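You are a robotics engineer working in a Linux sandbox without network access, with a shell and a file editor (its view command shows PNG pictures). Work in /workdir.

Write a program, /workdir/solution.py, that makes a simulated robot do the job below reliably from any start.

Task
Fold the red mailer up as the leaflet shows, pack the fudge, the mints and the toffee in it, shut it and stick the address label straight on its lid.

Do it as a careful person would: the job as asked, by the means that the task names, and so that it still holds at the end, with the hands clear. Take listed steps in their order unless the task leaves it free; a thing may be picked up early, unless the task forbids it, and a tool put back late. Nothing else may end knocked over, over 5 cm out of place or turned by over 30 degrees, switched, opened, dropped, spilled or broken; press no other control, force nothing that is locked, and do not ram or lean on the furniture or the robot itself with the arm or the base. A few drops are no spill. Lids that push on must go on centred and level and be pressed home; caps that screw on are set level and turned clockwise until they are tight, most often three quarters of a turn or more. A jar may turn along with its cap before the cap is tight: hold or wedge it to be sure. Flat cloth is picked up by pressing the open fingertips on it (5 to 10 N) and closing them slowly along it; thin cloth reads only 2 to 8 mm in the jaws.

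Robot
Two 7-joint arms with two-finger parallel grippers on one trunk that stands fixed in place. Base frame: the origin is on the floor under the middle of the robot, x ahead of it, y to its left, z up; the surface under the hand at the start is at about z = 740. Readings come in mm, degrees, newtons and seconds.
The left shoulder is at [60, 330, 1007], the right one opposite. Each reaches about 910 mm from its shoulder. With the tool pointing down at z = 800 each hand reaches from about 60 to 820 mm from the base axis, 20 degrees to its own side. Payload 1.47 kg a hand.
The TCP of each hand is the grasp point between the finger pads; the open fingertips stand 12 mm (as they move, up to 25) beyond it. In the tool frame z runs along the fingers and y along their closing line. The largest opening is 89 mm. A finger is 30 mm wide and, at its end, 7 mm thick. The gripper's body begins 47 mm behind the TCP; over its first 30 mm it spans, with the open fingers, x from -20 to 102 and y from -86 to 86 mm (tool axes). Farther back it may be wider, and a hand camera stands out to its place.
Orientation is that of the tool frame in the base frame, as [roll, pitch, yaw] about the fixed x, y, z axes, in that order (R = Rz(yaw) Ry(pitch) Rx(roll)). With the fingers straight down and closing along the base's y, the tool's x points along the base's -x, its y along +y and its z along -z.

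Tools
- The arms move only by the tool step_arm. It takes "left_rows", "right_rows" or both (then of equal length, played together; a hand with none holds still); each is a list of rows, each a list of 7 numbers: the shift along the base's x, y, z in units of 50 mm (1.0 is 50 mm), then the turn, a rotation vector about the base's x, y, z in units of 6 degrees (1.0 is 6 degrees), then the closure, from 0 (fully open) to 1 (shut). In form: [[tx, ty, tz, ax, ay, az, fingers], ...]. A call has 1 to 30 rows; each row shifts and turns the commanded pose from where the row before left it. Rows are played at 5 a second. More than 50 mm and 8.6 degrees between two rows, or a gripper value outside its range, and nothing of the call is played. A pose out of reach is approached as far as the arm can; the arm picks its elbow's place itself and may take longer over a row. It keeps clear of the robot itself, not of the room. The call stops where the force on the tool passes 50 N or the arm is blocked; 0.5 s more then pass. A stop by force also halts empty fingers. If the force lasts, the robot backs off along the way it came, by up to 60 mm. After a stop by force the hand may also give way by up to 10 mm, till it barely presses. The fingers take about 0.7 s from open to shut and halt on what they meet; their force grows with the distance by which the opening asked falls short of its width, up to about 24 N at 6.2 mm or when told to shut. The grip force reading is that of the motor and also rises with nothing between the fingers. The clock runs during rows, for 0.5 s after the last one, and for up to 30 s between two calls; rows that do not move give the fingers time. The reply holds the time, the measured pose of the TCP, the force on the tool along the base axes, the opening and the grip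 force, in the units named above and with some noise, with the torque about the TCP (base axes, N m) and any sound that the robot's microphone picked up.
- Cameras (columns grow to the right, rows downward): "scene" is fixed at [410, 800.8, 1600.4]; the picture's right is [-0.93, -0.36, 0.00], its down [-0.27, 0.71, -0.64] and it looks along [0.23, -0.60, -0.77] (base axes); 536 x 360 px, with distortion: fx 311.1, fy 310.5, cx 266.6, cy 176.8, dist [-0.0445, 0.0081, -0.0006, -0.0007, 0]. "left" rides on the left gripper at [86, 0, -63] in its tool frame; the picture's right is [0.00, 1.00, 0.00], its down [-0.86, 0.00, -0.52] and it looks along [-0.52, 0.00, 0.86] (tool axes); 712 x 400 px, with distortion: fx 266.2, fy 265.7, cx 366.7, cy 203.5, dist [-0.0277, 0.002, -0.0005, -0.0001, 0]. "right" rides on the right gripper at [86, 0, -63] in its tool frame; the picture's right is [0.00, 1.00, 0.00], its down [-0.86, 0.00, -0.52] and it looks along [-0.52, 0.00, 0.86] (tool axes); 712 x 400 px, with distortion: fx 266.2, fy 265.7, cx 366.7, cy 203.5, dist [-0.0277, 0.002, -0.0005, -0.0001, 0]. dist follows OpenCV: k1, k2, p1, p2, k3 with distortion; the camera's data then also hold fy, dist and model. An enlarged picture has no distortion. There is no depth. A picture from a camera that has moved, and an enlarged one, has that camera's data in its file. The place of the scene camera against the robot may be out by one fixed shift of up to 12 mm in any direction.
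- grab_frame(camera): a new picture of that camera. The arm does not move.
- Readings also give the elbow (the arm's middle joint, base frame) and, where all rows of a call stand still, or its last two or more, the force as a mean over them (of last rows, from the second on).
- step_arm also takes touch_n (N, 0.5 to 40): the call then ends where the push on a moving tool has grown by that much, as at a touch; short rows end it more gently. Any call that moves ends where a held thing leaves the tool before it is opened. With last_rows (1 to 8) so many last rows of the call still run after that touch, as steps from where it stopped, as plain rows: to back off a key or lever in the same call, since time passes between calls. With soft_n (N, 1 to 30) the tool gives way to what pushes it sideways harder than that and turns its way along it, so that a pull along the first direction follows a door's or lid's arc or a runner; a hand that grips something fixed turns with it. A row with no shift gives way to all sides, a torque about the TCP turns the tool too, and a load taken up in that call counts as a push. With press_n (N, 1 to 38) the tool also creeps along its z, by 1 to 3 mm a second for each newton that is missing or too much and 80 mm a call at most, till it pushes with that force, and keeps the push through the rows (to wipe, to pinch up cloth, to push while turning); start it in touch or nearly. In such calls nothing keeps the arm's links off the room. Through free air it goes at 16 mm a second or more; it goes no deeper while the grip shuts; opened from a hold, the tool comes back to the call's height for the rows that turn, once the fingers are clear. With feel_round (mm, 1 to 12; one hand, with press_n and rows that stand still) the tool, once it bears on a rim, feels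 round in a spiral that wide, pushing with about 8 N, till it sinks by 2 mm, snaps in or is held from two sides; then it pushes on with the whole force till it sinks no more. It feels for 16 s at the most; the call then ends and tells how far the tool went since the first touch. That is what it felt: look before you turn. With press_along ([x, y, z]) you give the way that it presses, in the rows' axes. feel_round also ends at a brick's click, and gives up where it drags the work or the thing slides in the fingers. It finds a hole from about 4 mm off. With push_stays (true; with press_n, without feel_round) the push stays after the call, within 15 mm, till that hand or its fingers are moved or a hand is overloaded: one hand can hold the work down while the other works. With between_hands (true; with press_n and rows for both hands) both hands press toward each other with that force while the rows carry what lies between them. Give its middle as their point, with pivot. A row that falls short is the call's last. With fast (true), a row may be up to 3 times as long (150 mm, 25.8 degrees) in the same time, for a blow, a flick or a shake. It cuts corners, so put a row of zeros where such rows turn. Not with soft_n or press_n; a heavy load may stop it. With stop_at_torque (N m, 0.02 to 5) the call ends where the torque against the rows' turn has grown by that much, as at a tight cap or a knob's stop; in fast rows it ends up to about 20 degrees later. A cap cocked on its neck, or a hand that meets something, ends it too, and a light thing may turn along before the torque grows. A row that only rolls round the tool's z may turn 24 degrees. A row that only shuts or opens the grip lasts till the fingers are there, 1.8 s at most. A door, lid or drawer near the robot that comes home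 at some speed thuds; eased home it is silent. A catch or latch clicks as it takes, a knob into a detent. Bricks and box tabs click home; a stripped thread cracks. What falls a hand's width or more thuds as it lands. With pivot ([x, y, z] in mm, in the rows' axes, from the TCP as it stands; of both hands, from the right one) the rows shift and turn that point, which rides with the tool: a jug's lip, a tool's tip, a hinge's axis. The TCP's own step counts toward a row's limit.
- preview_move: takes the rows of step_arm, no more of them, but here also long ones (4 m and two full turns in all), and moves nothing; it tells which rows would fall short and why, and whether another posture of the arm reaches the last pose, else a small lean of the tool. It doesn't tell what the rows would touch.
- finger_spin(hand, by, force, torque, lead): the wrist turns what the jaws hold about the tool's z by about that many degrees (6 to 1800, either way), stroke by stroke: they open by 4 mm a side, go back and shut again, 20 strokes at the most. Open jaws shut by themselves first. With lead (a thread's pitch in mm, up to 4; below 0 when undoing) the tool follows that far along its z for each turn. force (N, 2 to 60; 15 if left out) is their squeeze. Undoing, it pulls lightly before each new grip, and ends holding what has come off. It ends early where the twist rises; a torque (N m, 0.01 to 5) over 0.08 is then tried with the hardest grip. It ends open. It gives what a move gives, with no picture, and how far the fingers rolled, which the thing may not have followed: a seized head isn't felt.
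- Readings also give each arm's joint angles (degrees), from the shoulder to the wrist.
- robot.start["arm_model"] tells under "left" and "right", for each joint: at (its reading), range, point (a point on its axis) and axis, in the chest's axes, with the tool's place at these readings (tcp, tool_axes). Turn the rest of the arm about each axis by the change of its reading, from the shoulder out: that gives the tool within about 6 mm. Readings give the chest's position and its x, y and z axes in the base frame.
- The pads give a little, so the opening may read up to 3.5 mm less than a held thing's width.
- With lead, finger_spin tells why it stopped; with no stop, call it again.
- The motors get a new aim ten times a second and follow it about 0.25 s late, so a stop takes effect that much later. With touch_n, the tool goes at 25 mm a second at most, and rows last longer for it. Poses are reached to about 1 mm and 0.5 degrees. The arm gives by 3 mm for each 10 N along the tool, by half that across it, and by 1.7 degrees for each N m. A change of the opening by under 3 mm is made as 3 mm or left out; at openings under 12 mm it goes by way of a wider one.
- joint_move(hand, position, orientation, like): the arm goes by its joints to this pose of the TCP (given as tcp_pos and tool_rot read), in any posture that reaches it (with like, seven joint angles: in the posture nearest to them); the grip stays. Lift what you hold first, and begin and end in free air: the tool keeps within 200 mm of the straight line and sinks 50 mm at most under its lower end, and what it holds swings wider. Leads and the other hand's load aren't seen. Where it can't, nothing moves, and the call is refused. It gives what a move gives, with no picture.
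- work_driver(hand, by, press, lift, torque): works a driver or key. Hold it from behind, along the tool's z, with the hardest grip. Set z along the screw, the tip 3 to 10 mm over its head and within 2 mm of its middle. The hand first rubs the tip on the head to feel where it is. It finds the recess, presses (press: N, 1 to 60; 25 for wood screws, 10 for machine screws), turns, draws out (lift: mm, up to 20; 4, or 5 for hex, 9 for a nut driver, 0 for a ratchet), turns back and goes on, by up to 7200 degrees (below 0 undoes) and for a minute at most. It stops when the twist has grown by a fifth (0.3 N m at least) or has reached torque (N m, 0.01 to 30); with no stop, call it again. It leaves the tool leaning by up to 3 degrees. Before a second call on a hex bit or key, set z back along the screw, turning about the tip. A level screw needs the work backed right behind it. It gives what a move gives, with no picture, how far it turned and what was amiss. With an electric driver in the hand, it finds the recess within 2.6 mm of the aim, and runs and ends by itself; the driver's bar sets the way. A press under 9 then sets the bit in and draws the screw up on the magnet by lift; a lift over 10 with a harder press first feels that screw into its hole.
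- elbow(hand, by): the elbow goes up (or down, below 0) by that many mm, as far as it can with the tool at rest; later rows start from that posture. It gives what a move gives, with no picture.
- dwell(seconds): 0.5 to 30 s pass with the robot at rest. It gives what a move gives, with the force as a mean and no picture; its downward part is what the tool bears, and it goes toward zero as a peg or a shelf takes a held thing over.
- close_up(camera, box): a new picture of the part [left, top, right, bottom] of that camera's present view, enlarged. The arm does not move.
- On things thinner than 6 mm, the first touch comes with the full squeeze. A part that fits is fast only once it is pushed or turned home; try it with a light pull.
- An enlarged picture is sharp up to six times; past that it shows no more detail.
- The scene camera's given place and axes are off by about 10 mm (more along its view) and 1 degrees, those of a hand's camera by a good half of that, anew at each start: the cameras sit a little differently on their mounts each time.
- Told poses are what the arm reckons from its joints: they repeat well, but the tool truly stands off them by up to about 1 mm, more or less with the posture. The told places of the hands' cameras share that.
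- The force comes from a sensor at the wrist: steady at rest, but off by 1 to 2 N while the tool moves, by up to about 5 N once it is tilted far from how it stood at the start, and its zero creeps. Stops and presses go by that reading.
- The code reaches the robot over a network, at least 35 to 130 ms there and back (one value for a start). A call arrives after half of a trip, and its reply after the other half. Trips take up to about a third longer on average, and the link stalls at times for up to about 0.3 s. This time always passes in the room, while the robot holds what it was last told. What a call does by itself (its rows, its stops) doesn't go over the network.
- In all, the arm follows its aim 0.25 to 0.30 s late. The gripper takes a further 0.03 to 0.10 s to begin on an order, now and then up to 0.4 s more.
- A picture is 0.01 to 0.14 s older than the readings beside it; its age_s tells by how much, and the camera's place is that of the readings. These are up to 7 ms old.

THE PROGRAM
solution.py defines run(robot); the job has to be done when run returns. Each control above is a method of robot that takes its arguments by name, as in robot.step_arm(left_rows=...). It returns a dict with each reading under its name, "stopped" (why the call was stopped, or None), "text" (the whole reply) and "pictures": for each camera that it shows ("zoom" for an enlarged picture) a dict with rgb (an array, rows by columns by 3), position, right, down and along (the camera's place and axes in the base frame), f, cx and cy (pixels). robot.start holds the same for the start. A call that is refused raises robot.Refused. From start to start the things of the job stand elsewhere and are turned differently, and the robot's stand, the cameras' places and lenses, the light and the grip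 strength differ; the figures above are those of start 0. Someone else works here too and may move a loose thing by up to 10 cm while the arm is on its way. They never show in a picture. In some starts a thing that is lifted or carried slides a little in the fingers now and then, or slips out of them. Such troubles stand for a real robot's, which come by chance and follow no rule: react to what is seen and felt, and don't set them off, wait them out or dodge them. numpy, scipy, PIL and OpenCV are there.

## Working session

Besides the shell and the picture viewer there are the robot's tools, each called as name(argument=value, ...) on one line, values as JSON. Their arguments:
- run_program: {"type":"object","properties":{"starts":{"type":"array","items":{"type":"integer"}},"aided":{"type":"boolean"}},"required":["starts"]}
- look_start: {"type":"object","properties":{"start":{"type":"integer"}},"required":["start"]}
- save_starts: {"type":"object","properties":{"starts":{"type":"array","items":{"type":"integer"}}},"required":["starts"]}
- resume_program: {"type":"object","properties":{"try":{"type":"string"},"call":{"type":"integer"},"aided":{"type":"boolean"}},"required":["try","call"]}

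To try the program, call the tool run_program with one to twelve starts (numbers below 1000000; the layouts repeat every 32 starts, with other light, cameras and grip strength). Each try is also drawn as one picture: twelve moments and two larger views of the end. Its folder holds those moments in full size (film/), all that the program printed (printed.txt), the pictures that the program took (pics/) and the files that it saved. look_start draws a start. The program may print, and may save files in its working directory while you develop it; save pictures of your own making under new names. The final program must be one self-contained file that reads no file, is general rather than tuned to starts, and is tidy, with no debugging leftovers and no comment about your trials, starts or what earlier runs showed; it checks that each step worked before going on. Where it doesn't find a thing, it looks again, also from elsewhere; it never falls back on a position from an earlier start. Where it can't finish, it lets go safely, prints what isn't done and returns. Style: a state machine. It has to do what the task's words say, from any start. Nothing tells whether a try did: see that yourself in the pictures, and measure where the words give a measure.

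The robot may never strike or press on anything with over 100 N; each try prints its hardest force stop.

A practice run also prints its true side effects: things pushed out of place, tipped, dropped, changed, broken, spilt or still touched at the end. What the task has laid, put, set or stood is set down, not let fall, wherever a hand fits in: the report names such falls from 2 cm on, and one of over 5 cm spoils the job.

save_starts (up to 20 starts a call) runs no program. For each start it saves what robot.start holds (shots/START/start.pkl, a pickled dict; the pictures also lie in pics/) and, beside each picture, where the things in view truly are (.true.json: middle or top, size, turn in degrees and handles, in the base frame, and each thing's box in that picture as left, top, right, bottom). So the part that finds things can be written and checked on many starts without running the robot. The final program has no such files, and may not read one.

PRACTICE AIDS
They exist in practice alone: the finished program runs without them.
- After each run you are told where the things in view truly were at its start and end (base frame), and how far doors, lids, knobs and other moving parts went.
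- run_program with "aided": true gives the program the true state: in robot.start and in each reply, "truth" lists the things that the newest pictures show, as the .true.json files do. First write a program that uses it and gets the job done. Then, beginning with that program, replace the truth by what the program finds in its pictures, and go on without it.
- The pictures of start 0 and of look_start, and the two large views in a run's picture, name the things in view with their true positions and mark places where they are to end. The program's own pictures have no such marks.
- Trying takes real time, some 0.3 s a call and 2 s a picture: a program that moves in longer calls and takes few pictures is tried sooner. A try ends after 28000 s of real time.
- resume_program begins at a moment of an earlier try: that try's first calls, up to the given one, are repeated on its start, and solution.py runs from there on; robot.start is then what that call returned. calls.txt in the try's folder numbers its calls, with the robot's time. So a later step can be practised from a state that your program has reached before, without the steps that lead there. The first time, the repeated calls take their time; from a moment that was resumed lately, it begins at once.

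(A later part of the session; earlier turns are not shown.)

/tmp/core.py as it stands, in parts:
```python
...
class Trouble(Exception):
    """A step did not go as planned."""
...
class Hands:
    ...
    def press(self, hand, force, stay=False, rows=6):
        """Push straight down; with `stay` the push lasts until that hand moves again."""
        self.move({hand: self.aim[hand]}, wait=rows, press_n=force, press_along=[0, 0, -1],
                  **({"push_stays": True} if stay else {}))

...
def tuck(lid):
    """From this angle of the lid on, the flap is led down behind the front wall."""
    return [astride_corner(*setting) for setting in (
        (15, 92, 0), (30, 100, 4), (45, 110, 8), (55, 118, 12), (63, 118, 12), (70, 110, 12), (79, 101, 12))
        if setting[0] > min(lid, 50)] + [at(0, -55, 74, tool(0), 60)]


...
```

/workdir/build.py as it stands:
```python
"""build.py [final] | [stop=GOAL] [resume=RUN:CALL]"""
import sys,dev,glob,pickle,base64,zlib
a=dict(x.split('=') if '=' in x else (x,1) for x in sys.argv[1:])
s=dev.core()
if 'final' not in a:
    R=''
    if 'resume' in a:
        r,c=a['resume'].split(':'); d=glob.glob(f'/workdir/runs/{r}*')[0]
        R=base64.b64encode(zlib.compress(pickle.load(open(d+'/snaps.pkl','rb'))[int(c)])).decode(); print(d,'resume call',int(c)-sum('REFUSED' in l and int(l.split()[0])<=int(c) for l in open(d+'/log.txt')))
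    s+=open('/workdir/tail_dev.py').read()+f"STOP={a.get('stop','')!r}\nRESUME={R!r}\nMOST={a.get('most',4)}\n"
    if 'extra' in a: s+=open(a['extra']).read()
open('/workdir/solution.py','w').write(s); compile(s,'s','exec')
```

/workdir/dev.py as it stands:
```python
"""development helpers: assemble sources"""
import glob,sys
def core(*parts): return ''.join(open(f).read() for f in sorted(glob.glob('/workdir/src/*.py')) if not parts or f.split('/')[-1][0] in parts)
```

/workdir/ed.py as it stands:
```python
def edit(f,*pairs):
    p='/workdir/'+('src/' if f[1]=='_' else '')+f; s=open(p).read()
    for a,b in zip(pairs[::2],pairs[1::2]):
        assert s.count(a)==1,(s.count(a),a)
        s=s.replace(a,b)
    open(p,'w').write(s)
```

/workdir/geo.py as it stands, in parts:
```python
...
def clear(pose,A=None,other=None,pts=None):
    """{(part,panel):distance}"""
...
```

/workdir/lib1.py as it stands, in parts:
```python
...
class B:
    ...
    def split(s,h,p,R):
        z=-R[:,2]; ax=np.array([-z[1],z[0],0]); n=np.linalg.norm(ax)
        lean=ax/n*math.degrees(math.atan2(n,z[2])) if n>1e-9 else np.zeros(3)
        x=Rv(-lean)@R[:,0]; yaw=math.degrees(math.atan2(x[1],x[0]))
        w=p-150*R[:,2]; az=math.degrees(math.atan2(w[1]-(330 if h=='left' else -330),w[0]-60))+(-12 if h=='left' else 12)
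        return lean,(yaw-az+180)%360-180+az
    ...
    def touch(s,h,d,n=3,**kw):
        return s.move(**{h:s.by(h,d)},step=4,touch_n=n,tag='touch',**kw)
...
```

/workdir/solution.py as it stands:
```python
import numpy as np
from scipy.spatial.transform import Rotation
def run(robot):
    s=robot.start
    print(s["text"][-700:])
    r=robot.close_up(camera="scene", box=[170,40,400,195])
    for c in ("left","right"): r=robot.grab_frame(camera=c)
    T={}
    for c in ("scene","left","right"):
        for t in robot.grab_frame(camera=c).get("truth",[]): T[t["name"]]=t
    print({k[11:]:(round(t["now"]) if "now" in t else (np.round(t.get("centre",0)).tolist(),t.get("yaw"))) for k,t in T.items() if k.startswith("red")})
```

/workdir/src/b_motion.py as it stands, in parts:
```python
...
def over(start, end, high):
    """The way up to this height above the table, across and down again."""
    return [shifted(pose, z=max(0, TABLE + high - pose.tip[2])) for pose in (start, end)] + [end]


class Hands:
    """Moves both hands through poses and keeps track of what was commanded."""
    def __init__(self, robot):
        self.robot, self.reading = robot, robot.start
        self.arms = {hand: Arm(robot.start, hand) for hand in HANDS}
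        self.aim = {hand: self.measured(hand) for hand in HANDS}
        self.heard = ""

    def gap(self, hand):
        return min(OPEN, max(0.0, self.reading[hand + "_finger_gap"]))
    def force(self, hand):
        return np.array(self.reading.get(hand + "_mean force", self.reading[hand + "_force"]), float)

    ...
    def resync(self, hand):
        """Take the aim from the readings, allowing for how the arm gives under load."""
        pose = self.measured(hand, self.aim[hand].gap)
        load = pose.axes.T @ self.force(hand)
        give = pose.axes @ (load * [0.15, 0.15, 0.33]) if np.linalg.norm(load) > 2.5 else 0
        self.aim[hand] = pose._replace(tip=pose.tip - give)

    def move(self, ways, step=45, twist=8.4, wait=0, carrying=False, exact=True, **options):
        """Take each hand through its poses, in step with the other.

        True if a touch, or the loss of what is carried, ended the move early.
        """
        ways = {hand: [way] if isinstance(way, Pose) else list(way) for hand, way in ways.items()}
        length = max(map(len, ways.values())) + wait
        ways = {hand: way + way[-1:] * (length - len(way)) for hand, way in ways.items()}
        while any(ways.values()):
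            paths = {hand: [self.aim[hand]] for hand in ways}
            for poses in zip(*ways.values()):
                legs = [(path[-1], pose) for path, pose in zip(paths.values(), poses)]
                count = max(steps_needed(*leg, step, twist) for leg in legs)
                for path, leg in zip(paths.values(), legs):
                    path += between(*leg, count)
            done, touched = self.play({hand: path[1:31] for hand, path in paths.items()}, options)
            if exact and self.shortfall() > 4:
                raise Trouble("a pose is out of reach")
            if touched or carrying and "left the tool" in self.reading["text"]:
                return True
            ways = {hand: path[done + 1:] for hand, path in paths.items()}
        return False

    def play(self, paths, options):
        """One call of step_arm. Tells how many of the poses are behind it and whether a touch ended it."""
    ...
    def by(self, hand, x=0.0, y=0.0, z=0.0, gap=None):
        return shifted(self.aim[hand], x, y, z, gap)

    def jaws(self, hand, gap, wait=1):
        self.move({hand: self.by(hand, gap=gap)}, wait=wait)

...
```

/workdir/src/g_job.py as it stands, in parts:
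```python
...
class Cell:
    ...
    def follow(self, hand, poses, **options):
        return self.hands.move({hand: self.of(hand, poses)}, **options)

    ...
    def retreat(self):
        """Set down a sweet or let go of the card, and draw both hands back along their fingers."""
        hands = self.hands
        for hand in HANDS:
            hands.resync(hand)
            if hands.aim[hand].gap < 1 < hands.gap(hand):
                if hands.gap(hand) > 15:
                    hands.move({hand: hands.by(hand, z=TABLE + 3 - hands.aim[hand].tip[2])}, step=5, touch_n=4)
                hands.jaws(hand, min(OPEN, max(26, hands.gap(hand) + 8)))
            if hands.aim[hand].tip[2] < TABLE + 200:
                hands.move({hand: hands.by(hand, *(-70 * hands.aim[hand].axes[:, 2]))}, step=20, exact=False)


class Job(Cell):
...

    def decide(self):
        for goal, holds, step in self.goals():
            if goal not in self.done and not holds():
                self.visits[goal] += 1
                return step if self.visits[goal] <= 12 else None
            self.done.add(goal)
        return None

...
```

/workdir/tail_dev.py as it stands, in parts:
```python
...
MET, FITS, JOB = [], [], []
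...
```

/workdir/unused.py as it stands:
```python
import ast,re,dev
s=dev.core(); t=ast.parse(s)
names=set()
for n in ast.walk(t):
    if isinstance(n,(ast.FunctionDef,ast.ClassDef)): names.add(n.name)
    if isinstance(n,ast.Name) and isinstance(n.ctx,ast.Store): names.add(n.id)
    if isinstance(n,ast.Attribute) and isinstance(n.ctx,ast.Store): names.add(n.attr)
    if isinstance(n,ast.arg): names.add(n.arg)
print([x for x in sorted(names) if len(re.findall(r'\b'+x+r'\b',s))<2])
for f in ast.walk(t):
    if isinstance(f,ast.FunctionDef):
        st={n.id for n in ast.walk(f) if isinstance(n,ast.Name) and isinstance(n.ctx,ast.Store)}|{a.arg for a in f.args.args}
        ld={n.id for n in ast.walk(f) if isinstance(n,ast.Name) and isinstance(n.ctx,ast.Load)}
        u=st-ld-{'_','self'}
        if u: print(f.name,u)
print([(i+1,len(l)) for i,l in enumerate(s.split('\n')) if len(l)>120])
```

```bash
cd /workdir && python3 - <<'EOF'
from ed import edit
edit('b_motion.py','''        self.heard = ""

    def gap''','''        self.heard, self.wary = "", False

    def gap''',
'''        True if a touch, or the loss of what is carried, ended the move early.
        """
''','''        True if a touch, or the loss of what is carried, ended the move early. A hard touch that doesn't last
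        is passed over. Wary hands make every move gently and give up at a touch.
        """
        if self.wary and not options:
            if self.move(ways, step, twist, wait, carrying, exact, touch_n=15):
                raise Trouble("a hand has met something")
            return False
        spare = 3 if options.get("touch_n", 0) > 8 else 0
''',
'''            done, touched = self.play({hand: path[1:31] for hand, path in paths.items()}, options)
''','''            before = {hand: self.force(hand) for hand in ways}
            done, touched = self.play({hand: path[1:31] for hand, path in paths.items()}, options)
            if touched and spare and "limit" not in self.reading["stopped"]:
                spare -= 1
                touched = any(np.linalg.norm(self.force(hand) - before[hand]) > options["touch_n"] / 3 for hand in ways)
''')
edit('g_job.py','''        """Set down a sweet or let go of the card, and draw both hands back along their fingers."""
        hands = self.hands
        for hand in HANDS:
            hands.resync(hand)
            if hands.aim[hand].gap < 1 < hands.gap(hand):
                if hands.gap(hand) > 15:
                    hands.move({hand: hands.by(hand, z=TABLE + 3 - hands.aim[hand].tip[2])}, step=5, touch_n=4)
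                hands.jaws(hand, min(OPEN, max(26, hands.gap(hand) + 8)))
            if hands.aim[hand].tip[2] < TABLE + 200:
                hands.move({hand: hands.by(hand, *(-70 * hands.aim[hand].axes[:, 2]))}, step=20, exact=False)
''','''        """Set down a sweet or let go of the card, and draw the hands back along their fingers.

        A hand that pinches the mailer keeps it in place till the other one is clear.
        """
        hands = self.hands
        hands.wary = True
        for hand in sorted(HANDS, key=lambda hand: hands.gap(hand) < 6):
            hands.resync(hand)
            gap, squeezing = hands.gap(hand), hands.gap(hand) > hands.aim[hand].gap + 1
            if squeezing and gap > 40 and hands.aim[hand].gap < 1:
                hands.move({hand: hands.by(hand, z=TABLE + 3 - hands.aim[hand].tip[2])}, step=5, touch_n=4)
            if squeezing or 6 < gap < 26:
                hands.jaws(hand, min(OPEN, max(26, gap + 8)), wait=3)
            if hands.aim[hand].tip[2] < TABLE + 200:
                hands.move({hand: hands.by(hand, *(-90 * hands.aim[hand].axes[:, 2]))}, step=20, exact=False)
''',
'''    def decide(self):
        for goal''','''    def decide(self):
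        self.hands.wary = False
        for goal''')
EOF
python3 unused.py; grep -h "stopped" runs/067_start50/log.txt | head -3 | cut -c1-300; grep -h -o "stopped[^/]*" runs/0[56]*/log.txt | sed 's/[0-9]\+/N/g' | sort | uniq -c | sort -rn | cut -c1-170 | head
```

```text
['__call__']
[]
174 413s step_ fold_side:1544 latch:1573 |l [-98.  16.  31.] F[ 1. -0.  1.] g13.3 q[ 149 -39 -109 138 -106  51 -63] NOTE stopped in row 7 (left hand): the held thing left the tool; the commanded pose is now the measured one
209 493s step_ fold_side:1544 latch:1573 |r [100.  22.  34.] F[-0.  0.  0.] g12.9 q[ 126 -45 -100 148 -120  55 -64] NOTE stopped in row 8 (right hand): the held thing left the tool; the commanded pose is now the measured one
     87 stopped in row N (left hand): the held thing left the tool; the commanded pose is now the measured one
     60 stopped in row N (right hand): the held thing left the tool; the commanded pose is now the measured one
      4 stopped in row N (left hand): the force on the tool passed its limit at N N (the readings are from after the stop); the commanded pose is now the mea
      1 stopped in row N (right hand): the force on the tool passed its limit at N N (the readings are from after the stop); the commanded pose is now the me
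      1 stopped in row N (right hand): the force on the tool passed its limit at N N (the readings are from after the stop); the commanded pose is now the m
      1 stopped in row N (left hand): the force on the tool passed its limit at N N (the readings are from after the stop); the commanded pose is now the me
```

```bash
cd /workdir && python3 - <<'EOF'
from ed import edit
edit('b_motion.py','''            before = {hand: self.force(hand) for hand in ways}
''','''            before = {hand: np.linalg.norm(self.force(hand)) for hand in ways}
''','''touched = any(np.linalg.norm(self.force(hand) - before[hand]) > options["touch_n"] / 3 for hand in ways)''',
'''touched = any(np.linalg.norm(self.force(hand)) > before[hand] + options["touch_n"] / 3 for hand in ways)''')
edit('g_job.py','''                hands.move({hand: hands.by(hand, *(-90 * hands.aim[hand].axes[:, 2]))}, step=20, exact=False)
''','''                hands.move({hand: hands.by(hand, *(-90 * hands.aim[hand].axes[:, 2]))}, exact=False, touch_n=15)
''')
EOF
cat > x_fault.py <<'EOF'

import sys as _sys
_play = Hands.play
_seen = Counter()
PLANS = [[("fold_side", 8, .75), ("fold_side", 32, .9), ("fold_wing", 6, .6)],
         [("crease_back", 8, .9), ("fold_ears", 9, .6), ("shut_lid", 12, .5)],
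         [("crease_front", 7, .7), ("fold_side", 6, .6), ("pack", 5, .5), ("stick_label", 3, .6)],
         [("lift_lid", 10, .6), ("fold_side", 12, .5), ("shut_lid", 7, .5)]]
def play(self, paths, options):
    job = JOB[0]; f = _sys._getframe(1); names = set()
    while f: names.add(f.f_code.co_name); f = f.f_back
    plan = PLANS[{42: 1, 51: 2, 52: 3}.get(KEY[0], 0)] if KEY else []
    if not KEY and job.places: KEY.append(int(job.sweets["toffee"]["x"] / 10 + .5)); print("key", KEY)
    for name in names & set(STATES) if not self.wary else ():
        _seen[name] += 1
        for n, k, share in plan:
            if n == name and k == _seen[name]:
                _play(self, {h: p[:max(1, int(len(p) * share))] for h, p in paths.items()}, options)
                raise Trouble("INJECTED at %d" % job.robot.n)
    return _play(self, paths, options)
KEY = []
Hands.play = play
EOF
python3 - <<'EOF'
import re,collections
for st in "fold_side lift_lid crease_back crease_front fold_ears shut_lid fold_wing".split():
    L=[l for l in open('/workdir/runs/067_start50/log.txt') if f' step_ {st}:' in l][:19 if st=='fold_side' else 14]
    print(st,'; '.join(f"{i+1} "+' '.join(re.findall(r'[a-z_]+(?=:\d)',l)[1:3])+re.search(r'\|(.) (\[.*?\])',l).expand(r'\1\2').replace(' ','').replace('.',',') for i,l in enumerate(L)))
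EOF
python3 unused.py
```

```text
fold_side 1 hold_in_place gripr[80,-64,110,]; 2 hold_in_place gripr[50,-60,21,]; 3 hold_in_place gripr[50,-58,21,]; 4 square_back startl[-300,-71,321,]; 5 square_back startl[-190,119,135,]; 6 square_backl[-85,64,115,]; 7 square_backl[-190,121,135,]; 8 roll_side startl[-299,-71,321,]; 9 roll_side startl[-259,-15,60,]; 10 roll_sidel[-244,-15,10,]; 11 roll_sidel[-203,-15,38,]; 12 roll_sidel[-143,-12,107,]; 13 roll_sidel[-86,-12,52,]; 14 l[-94,-9,19,]; 15 latchl[-94,-9,19,]; 16 latch jawsl[-95,-9,19,]; 17 latchl[-98,16,31,]; 18 latchl[-98,21,33,]; 19 latch jawsl[-98,21,33,]
lift_lid 1 start bringr[100,-68,130,]; 2 startr[40,-67,7,]; 3 start bringl[-150,215,170,]; 4 r[40,-66,4,]; 5 r[40,-69,7,]; 6 l[-70,223,62,]; 7 r[38,-63,5,]; 8 pressr[39,-62,2,]; 9 l[-70,34,156,]; 10 l[-174,196,115,]; 11 r[101,-73,124,]
crease_back 1 start bringr[264,-46,320,]; 2 start bringr[190,-0,70,]; 3 startr[190,-0,10,]; 4 pressr[190,-0,4,]; 5 start bringl[-175,206,103,]; 6 l[-70,-17,138,]; 7 l[-41,48,47,]; 8 overfoldl[-41,38,40,]; 9 overfoldl[-41,34,36,]; 10 overfoldl[-41,32,32,]; 11 overfoldl[-40,30,29,]; 12 overfoldl[-39,30,24,]; 13 l[-199,109,150,]
crease_front 1 start bringl[-257,-63,320,]; 2 start bringl[-60,-15,90,]; 3 startl[-45,21,11,]; 4 pressl[-44,22,6,]; 5 start bringr[262,-48,320,]; 6 start bringr[75,-149,75,]; 7 startr[44,-133,-23,]; 8 r[45,-95,31,]; 9 r[43,-34,42,]; 10 overfoldr[43,-23,31,]; 11 overfoldr[43,-18,26,]; 12 overfoldr[43,-15,18,]; 13 r[89,-89,120,]; 14 l[-63,-17,81,]
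fold_ears 1 hold_in_place gripl[-80,-64,110,]; 2 hold_in_place gripl[-50,-60,21,]; 3 hold_in_place gripl[-50,-58,20,]; 4 hold_in_placel[-11,-41,21,]; 5 hold_in_place watchr[191,-0,210,]; 6 fold startr[221,-73,319,]; 7 fold startr[144,117,123,]; 8 fold startr[100,112,13,]; 9 foldr[68,43,14,]; 10 foldr[162,-3,99,]; 11 fold startr[116,-103,86,]; 12 fold startr[96,-102,12,]; 13 foldr[65,-39,12,]; 14 foldr[164,-25,98,]
shut_lid 1 start bringl[-189,100,120,]; 2 startl[-11,80,36,]; 3 crease_flap gripr[34,59,256,]; 4 crease_flap gripr[10,59,182,]; 5 crease_flap gripr[11,59,181,]; 6 crease_flapr[9,57,182,]; 7 crease_flap jawsr[10,56,182,]; 8 crease_flapr[30,38,243,]; 9 crease_flap startr[219,-75,320,]; 10 crease_flap startr[-0,56,244,]; 11 crease_flapr[0,13,181,]; 12 crease_flapr[1,32,181,]; 13 r[1,-54,75,]; 14 r[1,-51,58,]
fold_wing 1 grip startl[-35,59,255,]; 2 gripl[-10,59,182,]; 3 gripl[-10,59,183,]; 4 fold startr[218,-76,319,]; 5 fold startr[154,112,138,]; 6 fold startr[109,107,117,]; 7 foldr[58,40,119,]; 8 foldr[171,7,139,]; 9 jawsl[-10,59,183,]; 10 l[-185,19,255,]; 11 grip startr[35,59,255,]; 12 gripr[10,59,182,]; 13 gripr[10,59,183,]; 14 fold startl[-302,-74,320,]
['__call__']
[]
```

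```bash
cd /workdir && cat > fault.py <<'EOF'
"""fault.py : dev build with injected troubles; PLANS keyed by the toffee's x,y"""
import dev,os
src=dev.core().split('\n')
def ln(t):
    r=[i+1 for i,l in enumerate(src) if t in l]; assert len(r)==1,(t,r); return r[0]
exec(open('plans.txt').read())
P={k:[(ln(t),n,s) for t,n,s in v] for k,v in PLANS.items()}
open('x_fault.py','w').write('''
import sys as _sys
_play, _seen, KEY, PLANS = Hands.play, Counter(), [], %r
def play(self, paths, options):
    job = JOB[0]; f = _sys._getframe(1); lines = set()
    while f:
        if f.f_code.co_filename == _play.__code__.co_filename: lines.add(f.f_lineno)
        f = f.f_back
    if not KEY and job.places: KEY.append(min(PLANS, key=lambda k: math.hypot(k[0] - job.sweets["toffee"]["x"], k[1] - job.sweets["toffee"]["y"])))
    _seen.update(lines)
    for line, k, share in PLANS[KEY[0]] if KEY else ():
        if line in lines and _seen[line] == k:
            _play(self, {h: p[:max(1, int(len(p) * share))] for h, p in paths.items()}, options)
            raise Trouble("INJECTED at %%d" %% job.robot.n)
    return _play(self, paths, options)
Hands.play = play
'''%P)
os.system('python3 build.py most=12 extra=x_fault.py')
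EOF
cat > plans.txt <<'EOF'
PLANS={(461,-408):[("if self.follow(hand, SIDE_IN[:-1]",1,.8),("self.follow(hand, SIDE_OVER, step",2,.6),("self.follow(hand, fold, step=12",5,.6),("self.follow(hand, KINK",1,.6)],
(421,-529):[("self.follow(hand, way[1:-1], step=15)",1,.7),("self.follow(hand, fold, step=12",1,.6),("hands.press(hand, force, rows=8)",1,.3),("self.follow(hand, tuck(lid)",1,.6)],
(523,-378):[("self.follow(hand, LID_ARC[:5]",1,.5),("self.follow(hand, FRONT_WALL_UP",1,.6),("self.follow(hand, SIDE_UP",1,.6),("self.follow(hand, FLAP_DOWN[1:]",1,.7)]}
EOF
python3 fault.py; tail -5 solution.py | cut -c1-100
```

```text
        if line in lines and _seen[line] == k:
            _play(self, {h: p[:max(1, int(len(p) * share))] for h, p in paths.items()}, options)
            raise Trouble("INJECTED at %d" % job.robot.n)
    return _play(self, paths, options)
Hands.play = play
```

run_program(starts=[129,130,133], aided=true)

```text
start 129: the program ran to its end; ended at 1145 s after 484 calls; force stops 0; side effects: none; picture: runs/071_start129/film.png
truly, at the start (base frame, mm): red mailer middle [462.0, -130.0, 741.0], turned -127.0 degrees; fudge middle [385.0, 335.0, 749.0], turned -103.0 degrees; red mailer inside top [466.0, -132.0, 743.0], turned -127.0 degrees; mints middle [342.0, 212.0, 749.0], turned -90.0 degrees; toffee middle [461.0, -408.0, 749.0], turned 131.0 degrees; address label middle [575.0, -445.0, 810.0], turned -104.0 degrees; red mailer right back ear middle [456.0, -282.0, 741.0], turned to 0.0 degrees (shut 90.0, open 0.0); red mailer right lid wing middle [535.0, -326.0, 741.0], turned to 0.0 degrees (shut 90.0, open 0.0); label stand middle [584.0, -448.0, 775.0], turned -104.0 degrees; red mailer right inner wall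 middle [344.0, -287.0, 741.0], turned to 0.0 degrees (shut 90.0, open 0.0); red mailer right wall top middle [363.0, -261.0, 741.0], turned to 0.0 degrees (shut 90.0, open 0.0); red mailer right outer wall middle [383.0, -236.0, 741.0], turned to -0.0 degrees (shut 90.0, open 0.0); red mailer lid middle [602.0, -234.0, 741.0], turned to -0.0 degrees (shut 90.0, open 0.0); red mailer back wall middle [533.0, -183.0, 741.0], turned to -0.0 degrees (shut 90.0, open 0.0); red mailer tuck flap middle [668.0, -284.0, 741.0], turned to -0.0 degrees (shut 90.0, open 0.0); red mailer left front ear middle [469.0, 23.0, 741.0], turned to -0.0 degrees (shut 90.0, open 0.0)
truly, at the end (base frame, mm): address label middle [340.0, -28.0, 800.0], turned -95.0 degrees; red mailer right wall top middle [330.0, -106.0, 799.0], turned to 91.1 degrees (shut 90.0, open 0.0); red mailer left wall top middle [349.0, 93.0, 799.0], turned to 90.6 degrees (shut 90.0, open 0.0); mailer leaflet middle [636.0, 344.0, 873.0], turned -109.0 degrees; red mailer right outer wall middle [330.0, -110.0, 771.0], turned to 89.5 degrees (shut 90.0, open 0.0); red mailer right lid wing middle [331.0, -98.0, 776.0], turned to 89.9 degrees (shut 90.0, open 0.0); red mailer left outer wall middle [349.0, 97.0, 771.0], turned to 89.5 degrees (shut 90.0, open 0.0); red mailer right inner wall middle [330.0, -102.0, 771.0], turned to 88.2 degrees (shut 90.0, open 0.0); red mailer left lid wing middle [348.0, 85.0, 776.0], turned to 90.0 degrees (shut 90.0, open 0.0); red mailer left inner wall middle [348.0, 90.0, 771.0], turned to 88.7 degrees (shut 90.0, open 0.0); red mailer lid middle [340.0, -7.0, 797.0], turned to 91.5 degrees (shut 90.0, open 0.0); label stand middle [584.0, -448.0, 775.0], turned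 -104.0 degrees; red mailer back wall middle [398.0, -12.0, 771.0], turned to 90.8 degrees (shut 90.0, open 0.0); red mailer tuck flap middle [284.0, -1.0, 769.0], turned to 88.0 degrees (shut 90.0, open 0.0); red mailer front wall middle [280.0, -1.0, 770.0], turned to 89.3 degrees (shut 90.0, open 0.0)
truly, parts that move: red mailer right back ear turns from 90 (shut) to 0 (open) degrees: 0 at the start, -35 to 166.7 on the way, 89.5 at the end; red mailer right lid wing turns from 90 (shut) to 0 (open) degrees: 0 at the start, 0 to 172 on the way, 89.9 at the end; red mailer right inner wall turns from 90 (shut) to 0 (open) degrees: 0 at the start, 0 to 99.3 on the way, 88.2 at the end; red mailer right wall top turns from 90 (shut) to 0 (open) degrees: 0 at the start, 0 to 95.9 on the way, 91.1 at the end; red mailer right outer wall turns from 90 (shut) to 0 (open) degrees: -0 at the start, -0 to 90.4 on the way, 89.5 at the end; red mailer lid turns from 90 (shut) to 0 (open) degrees: -0 at the start, -2.4 to 91.5 on the way, 91.5 at the end; red mailer back wall turns from 90 (shut) to 0 (open) degrees: -0 at the start, -1.2 to 151.5 on the way, 90.8 at the end; red mailer tuck flap turns from 90 (shut) to 0 (open) degrees: -0 at the start, -1.1 to 99.8 on the way, 88 at the end
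0 0s survey
11 15s clear_table
22 42s clear_table
33 59s clear_table
44 76s clear_table
44 76s place_blank
     met[96, 94, 98, 96, 95] (354,-10,-91) err(0,-0,1)
84 134s lift_lid
     met[89] (351,-9,-90) err(0,0,0) back=43/43
100 177s crease_back
     met[96] (343,-10,-92) err(1,-0,1) back=85/85 Lbe=-15/-15 Rbe=-16/-15
115 213s crease_front
     met[94] (341,-9,-96) err(0,-0,0) front=85/84 Lfe=-35/-36 Rfe=-36/-36
136 265s fold_ears
     met[94] (342,-9,-95) err(-0,-1,1) Rfe=26/90 Rbe=89/86
163 333s fold_ears
     met[93] (342,-6,-95) err(1,-0,-0) Rfe=90/95
188 397s fold_ears
fold_ears: INJECTED at 198
198 426s recover
     met[89] (341,-6,-95) err(0,-0,0) back=80/79 Lbe=32/36
206 461s fold_ears
     met[92] (341,-6,-94) err(0,-0,1) back=86/85 Lfe=89/90 Lbe=90/87
231 527s fold_side
fold_side: INJECTED at 245
245 569s recover
     met[90] (342,-7,-95) err(0,0,0) Louter=52/51 Ltop=24/54 Linner=58/29
253 605s fold_side
     met[86] (342,-8,-94) err(0,-1,1) front=90/90 Louter=90/90 Ltop=86/91 Linner=94/88
281 671s fold_side
fold_side: INJECTED at 291
291 700s recover
     met[93] (343,-7,-94) err(-0,-1,-0) Router=49/48 Rtop=11/17 Rinner=6/1
299 734s fold_side
     met[90] (344,-5,-94) err(0,1,0) Rfe=91/90 Router=90/90 Rtop=86/91 Rinner=94/88
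327 796s pack
     met[94] (344,-6,-94) err(-0,-0,0)
348 836s pack
     met[91] (344,-7,-94) err(-0,-1,0)
372 878s pack
     met[91] (344,-7,-94) err(-0,-1,0)
389 913s fold_wing
     met[89] (345,-7,-93) err(-0,-0,1) Rwing=93/90
405 951s fold_wing
     met[85] (347,-8,-93) err(0,-1,1) Lwing=76/90
421 990s shut_lid
shut_lid: INJECTED at 427
427 1007s recover
     met[85] (355,-8,-94) err(-0,-1,0) flap=14/13
433 1027s shut_lid
     met[96] (343,-7,-95) err(0,-1,-0) back=91/91 lid=90/91 flap=88/88
451 1074s stick_label
     met[98] (343,-8,-95) err(4,-2,-0)
480 1132s check_label
     met[96] (340,-7,-95) err(1,-1,-0)
The mailer is packed, shut and labelled.
end 484 1145.0

start 130: the program ran to its end; ended at 1067 s after 438 calls; force stops 1, the hardest at 50 N; side effects: none; picture: runs/071_start130/film.png
truly, at the start (base frame, mm): red mailer middle [487.0, -31.0, 741.0], turned -88.0 degrees; fudge middle [689.0, 143.0, 749.0], turned 165.0 degrees; red mailer inside top [491.0, -31.0, 743.0], turned -88.0 degrees; mints middle [512.0, 328.0, 749.0], turned -133.0 degrees; toffee middle [421.0, -529.0, 749.0], turned -149.0 degrees; address label middle [547.0, -385.0, 810.0], turned -67.0 degrees; red mailer left outer wall middle [483.0, 102.0, 741.0], turned to -0.0 degrees (shut 90.0, open 0.0); red mailer left wall top middle [482.0, 134.0, 741.0], turned to 0.0 degrees (shut 90.0, open 0.0); red mailer left front ear middle [396.0, 92.0, 741.0], turned to -0.0 degrees (shut 90.0, open 0.0); red mailer left inner wall middle [481.0, 166.0, 741.0], turned to 0.0 degrees (shut 90.0, open 0.0); red mailer left back ear middle [570.0, 98.0, 741.0], turned to 0.0 degrees (shut 90.0, open 0.0); red mailer front wall middle [399.0, -34.0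, 741.0], turned to 0.0 degrees (shut 90.0, open 0.0); red mailer right front ear middle [404.0, -159.0, 741.0], turned to -0.0 degrees (shut 90.0, open 0.0); red mailer back wall middle [575.0, -28.0, 741.0], turned to -0.0 degrees (shut 90.0, open 0.0); red mailer right inner wall middle [493.0, -227.0, 741.0], turned to 0.0 degrees (shut 90.0, open 0.0); red mailer right wall top middle [492.0, -196.0, 741.0], turned to 0.0 degrees (shut 90.0, open 0.0)
truly, at the end (base frame, mm): address label middle [414.0, -25.0, 799.0], turned -88.0 degrees; red mailer right wall top middle [418.0, -105.0, 800.0], turned to 88.8 degrees (shut 90.0, open 0.0); red mailer left wall top middle [410.0, 96.0, 800.0], turned to 83.7 degrees (shut 90.0, open 0.0); red mailer right outer wall middle [418.0, -108.0, 771.0], turned to 89.5 degrees (shut 90.0, open 0.0); red mailer right lid wing middle [418.0, -96.0, 776.0], turned to 90.2 degrees (shut 90.0, open 0.0); red mailer right inner wall middle [417.0, -101.0, 771.0], turned to 90.5 degrees (shut 90.0, open 0.0); red mailer left outer wall middle [410.0, 99.0, 771.0], turned to 89.6 degrees (shut 90.0, open 0.0); red mailer left lid wing middle [411.0, 87.0, 776.0], turned to 90.3 degrees (shut 90.0, open 0.0); red mailer left inner wall middle [410.0, 92.0, 772.0], turned to 95.6 degrees (shut 90.0, open 0.0); label stand middle [555.0, -381.0, 775.0], turned -67.0 degrees; red mailer lid middle [415.0, -4.0, 797.0], turned to 91.5 degrees (shut 90.0, open 0.0); red mailer front wall middle [355.0, -7.0, 770.0], turned to 89.3 degrees (shut 90.0, open 0.0); red mailer back wall middle [472.0, -2.0, 771.0], turned to 90.8 degrees (shut 90.0, open 0.0)
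truly, parts that move: red mailer left outer wall turns from 90 (shut) to 0 (open) degrees: -0 at the start, -0.1 to 90.4 on the way, 89.6 at the end; red mailer left wall top turns from 90 (shut) to 0 (open) degrees: 0 at the start, -0.5 to 95.3 on the way, 83.7 at the end; red mailer left front ear turns from 90 (shut) to 0 (open) degrees: -0 at the start, -75.5 to 172 on the way, 89.5 at the end; red mailer left inner wall turns from 90 (shut) to 0 (open) degrees: 0 at the start, 0 to 99.4 on the way, 95.6 at the end; red mailer left back ear turns from 90 (shut) to 0 (open) degrees: 0 at the start, -59.7 to 170.8 on the way, 89.5 at the end; red mailer front wall turns from 90 (shut) to 0 (open) degrees: 0 at the start, -4.8 to 160.4 on the way, 89.3 at the end; red mailer right front ear turns from 90 (shut) to 0 (open) degrees: -0 at the start, -75.5 to 172 on the way, 89.5 at the end; red mailer back wall turns from 90 (shut) to 0 (open) degrees: -0 at the start, -0.7 to 158.8 on the way, 90.8 at the end
0 0s survey
9 10s clear_table
20 34s clear_table
20 34s place_blank
place_blank: an arm was stopped: stopped in row 8 (right hand): the force on the tool passed its limit at 50 N (the readings are from after the stop); the commanded pose is now the measured one
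     met[100] (487,-31,-88) err(33,-14,-0)
27 47s recover
     met[99] (454,-17,-88) err(-0,-0,-0)
32 64s clear_table
32 64s place_blank
     met[99, 100, 100] (405,-0,-89) err(-0,1,0)
53 91s lift_lid
     met[93] (402,1,-87) err(-0,1,1) back=43/43
67 132s crease_back
crease_back: INJECTED at 72
72 148s recover
     met[53, 55] (347,27,-99) err(-16,3,1) back=-1/42 Louter=5/-0
80 172s clear_table
80 172s place_blank
     met[54, 55, 56] (396,4,-91) err(0,1,0)
101 200s lift_lid
     met[92] (395,4,-91) err(-0,0,0) back=46/47
115 241s crease_back
     met[97] (389,5,-88) err(-0,0,1) back=91/91 Lbe=-33/-33 Rbe=-33/-33
131 280s crease_front
     met[97] (386,7,-91) err(-0,1,1) front=85/85 Lfe=-36/-36 Rfe=-36/-36
152 336s fold_ears
fold_ears: INJECTED at 165
     met[86] (412,1,-90) err(1,0,0) Louter=0/0 Rbe=-33/74
165 370s recover
     met[93] (403,24,-95) err(0,0,0) back=85/85 Rbe=7/36
173 406s fold_ears
     met[81, 96] (412,1,-90) err(-0,-0,0) back=90/90 Rfe=90/90 Rbe=89/89
199 472s fold_ears
     met[95] (412,1,-89) err(-0,-0,-0) Lfe=90/91 Lbe=90/89
222 533s fold_side
fold_side: INJECTED at 238
238 577s recover
     met[94] (412,0,-89) err(0,0,0) Louter=89/90 Ltop=86/84 Linner=94/96
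247 615s fold_side
     met[93] (415,0,-88) err(-0,0,-0) Router=90/90 Rtop=86/89 Rinner=94/90
282 692s pack
     met[94] (415,-1,-88) err(-0,-1,-0)
301 737s pack
     met[95] (415,-0,-88) err(-0,-0,-0)
324 782s pack
     met[93] (415,-0,-88) err(-0,-0,-0)
343 821s fold_wing
     met[93] (417,-0,-88) err(0,-0,-0) Rwing=91/90
359 862s fold_wing
     met[94] (420,-1,-88) err(-0,0,0) Lwing=90/90
375 904s shut_lid
shut_lid: INJECTED at 389
389 948s recover
     met[87] (425,-1,-87) err(0,0,1) lid=27/28 flap=62/62
394 966s shut_lid
     met[97] (419,-1,-88) err(0,1,-0) front=91/89 lid=89/91 flap=88/88
405 992s stick_label
     met[99] (419,-2,-88) err(5,2,-0)
434 1055s check_label
     met[97] (414,-4,-88) err(-0,-0,0)
The mailer is packed, shut and labelled.
end 438 1067.3

start 133: the program ran to its end; ended at 1359 s after 519 calls; force stops 0; side effects: none; picture: runs/071_start133/film.png
truly, at the start (base frame, mm): red mailer middle [547.0, -64.0, 741.0], turned -86.0 degrees; fudge middle [487.0, 246.0, 749.0], turned 78.0 degrees; red mailer inside top [551.0, -63.0, 743.0], turned -86.0 degrees; mints middle [707.0, 182.0, 749.0], turned 172.0 degrees; toffee middle [523.0, -378.0, 749.0], turned -129.0 degrees; address label middle [690.0, -278.0, 810.0], turned -83.0 degrees; red mailer right front ear middle [469.0, -195.0, 741.0], turned to -0.0 degrees (shut 90.0, open 0.0); red mailer right wall top middle [559.0, -228.0, 741.0], turned to 0.0 degrees (shut 90.0, open 0.0); red mailer right outer wall middle [556.0, -196.0, 741.0], turned to -0.0 degrees (shut 90.0, open 0.0); red mailer right inner wall middle [561.0, -260.0, 741.0], turned to 0.0 degrees (shut 90.0, open 0.0); red mailer left front ear middle [452.0, 56.0, 741.0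], turned to -0.0 degrees (shut 90.0, open 0.0); red mailer front wall middle [460.0, -70.0, 741.0], turned to 0.0 degrees (shut 90.0, open 0.0); red mailer right back ear middle [643.0, -184.0, 741.0], turned to 0.0 degrees (shut 90.0, open 0.0); red mailer left wall top middle [536.0, 101.0, 741.0], turned to 0.0 degrees (shut 90.0, open 0.0); red mailer left outer wall middle [538.0, 69.0, 741.0], turned to -0.0 degrees (shut 90.0, open 0.0); red mailer left inner wall middle [534.0, 133.0, 741.0], turned to 0.0 degrees (shut 90.0, open 0.0)
truly, at the end (base frame, mm): red mailer middle [476.0, 1.0, 741.0], turned -90.0 degrees; fudge middle [478.0, 62.0, 752.0], turned 0.0 degrees; red mailer inside top [480.0, 1.0, 743.0], turned -90.0 degrees; mints middle [477.0, 1.0, 752.0], turned -180.0 degrees; toffee middle [477.0, -62.0, 752.0], turned 0.0 degrees; address label middle [690.0, -278.0, 810.0], turned -83.0 degrees; red mailer left lid wing middle [510.0, 93.0, 857.0], turned to 90.1 degrees (shut 90.0, open 0.0); red mailer right lid wing middle [508.0, -91.0, 857.0], turned to 90.0 degrees (shut 90.0, open 0.0); red mailer tuck flap middle [514.0, 1.0, 935.0], turned to 30.2 degrees (shut 90.0, open 0.0); red mailer left wall top middle [476.0, 101.0, 800.0], turned to 88.0 degrees (shut 90.0, open 0.0); red mailer right wall top middle [475.0, -99.0, 799.0], turned to 91.3 degrees (shut 90.0, open 0.0); red mailer right front ear middle [442.0, -99.0, 769.0], turned to 89.5 degrees (shut 90.0, open 0.0); red mailer left outer wall middle [476.0, 105.0, 771.0], turned to 89.5 degrees (shut 90.0, open 0.0); red mailer right outer wall middle [475.0, -102.0, 771.0], turned to 89.5 degrees (shut 90.0, open 0.0); red mailer left inner wall middle [476.0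, 98.0, 771.0], turned to 91.3 degrees (shut 90.0, open 0.0); red mailer right inner wall middle [475.0, -95.0, 771.0], turned to 88.0 degrees (shut 90.0, open 0.0)
truly, parts that move: red mailer right front ear turns from 90 (shut) to 0 (open) degrees: -0 at the start, -74.9 to 172 on the way, 89.5 at the end; red mailer right wall top turns from 90 (shut) to 0 (open) degrees: 0 at the start, 0 to 94.3 on the way, 91.3 at the end; red mailer right outer wall turns from 90 (shut) to 0 (open) degrees: -0 at the start, -0 to 90.4 on the way, 89.5 at the end; red mailer right inner wall turns from 90 (shut) to 0 (open) degrees: 0 at the start, 0 to 100.1 on the way, 88 at the end; red mailer left front ear turns from 90 (shut) to 0 (open) degrees: -0 at the start, -74.9 to 172 on the way, 89.5 at the end; red mailer front wall turns from 90 (shut) to 0 (open) degrees: 0 at the start, -5 to 160.3 on the way, 90 at the end; red mailer right back ear turns from 90 (shut) to 0 (open) degrees: 0 at the start, -45.7 to 169.2 on the way, 89.5 at the end; red mailer left wall top turns from 90 (shut) to 0 (open) degrees: 0 at the start, -0.5 to 94.7 on the way, 88 at the end
26 248s crease_front
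crease_front: INJECTED at 137
137 280s recover
     met[90] (479,-0,-80) err(-1,-1,0) front=43/44 back=84/83
144 317s crease_front
     met[95] (473,-0,-83) err(0,-1,0) front=84/85 Lfe=-36/-35 Rfe=-36/-35
165 374s fold_ears
     met[82, 95] (464,10,-90) err(-0,-1,-0) Rfe=89/91 Rbe=89/88
191 441s fold_ears
     met[94] (465,11,-90) err(-0,-1,0) Lfe=89/91 Lbe=89/88
214 507s fold_side
fold_side: INJECTED at 223
223 534s recover
     met[92] (465,10,-90) err(-0,-1,0) Louter=34/31 Ltop=-6/1
231 566s fold_side
     met[89] (468,9,-90) err(-0,-2,-0) Louter=90/90 Ltop=86/88 Linner=94/91
271 656s fold_side
     met[93] (470,10,-90) err(1,-1,-0) back=90/89 Router=90/90 Rtop=86/91 Rinner=94/88
300 723s pack
     met[95] (469,10,-90) err(-0,-1,-0)
319 765s pack
     met[96] (469,11,-90) err(0,-1,-0)
341 809s pack
     met[95] (469,11,-90) err(0,-1,-0)
360 851s fold_wing
     met[93] (471,10,-90) err(-0,-1,0) Rwing=75/90
376 892s fold_wing
     met[92] (474,10,-90) err(-0,-1,0) Lwing=88/90
392 936s shut_lid
shut_lid: INJECTED at 404
404 968s recover
     met[93] (477,0,-90) err(-0,-1,-0) flap=32/30
408 983s shut_lid
shut_lid: the fingers haven't got the card
413 998s recover
     met[91] (477,1,-90) err(-0,-0,-0)
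418 1016s shut_lid
shut_lid: the fingers haven't got the card
423 1032s recover
     met[91] (476,0,-90) err(0,-1,-0)
428 1050s shut_lid
shut_lid: the fingers haven't got the card
433 1066s recover
     met[90] (476,0,-90) err(0,-1,-0) Rwing=80/90
438 1084s shut_lid
shut_lid: the fingers haven't got the card
443 1099s recover
     met[90] (476,0,-90) err(-0,-1,-0)
448 1118s shut_lid
shut_lid: the fingers haven't got the card
453 1133s recover
     met[91] (476,0,-90) err(-0,-1,-0)
458 1151s shut_lid
shut_lid: the fingers haven't got the card
463 1166s recover
     met[92] (476,0,-90) err(-0,-1,-0)
468 1184s shut_lid
shut_lid: the fingers haven't got the card
473 1199s recover
     met[88] (475,0,-90) err(-1,-1,-0)
478 1217s shut_lid
shut_lid: the fingers haven't got the card
483 1232s recover
     met[92] (475,0,-90) err(-1,-1,-0)
488 1250s shut_lid
shut_lid: the fingers haven't got the card
493 1265s recover
     met[90] (475,0,-90) err(-1,-1,-0)
498 1283s shut_lid
shut_lid: the fingers haven't got the card
503 1298s recover
     met[91] (475,0,-90) err(-1,-1,-0)
508 1316s shut_lid
shut_lid: the fingers haven't got the card
513 1331s recover
     met[90] (475,0,-90) err(-1,-1,-0)
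Not done: shut the lid, stick on the label
end 519 1358.8
```

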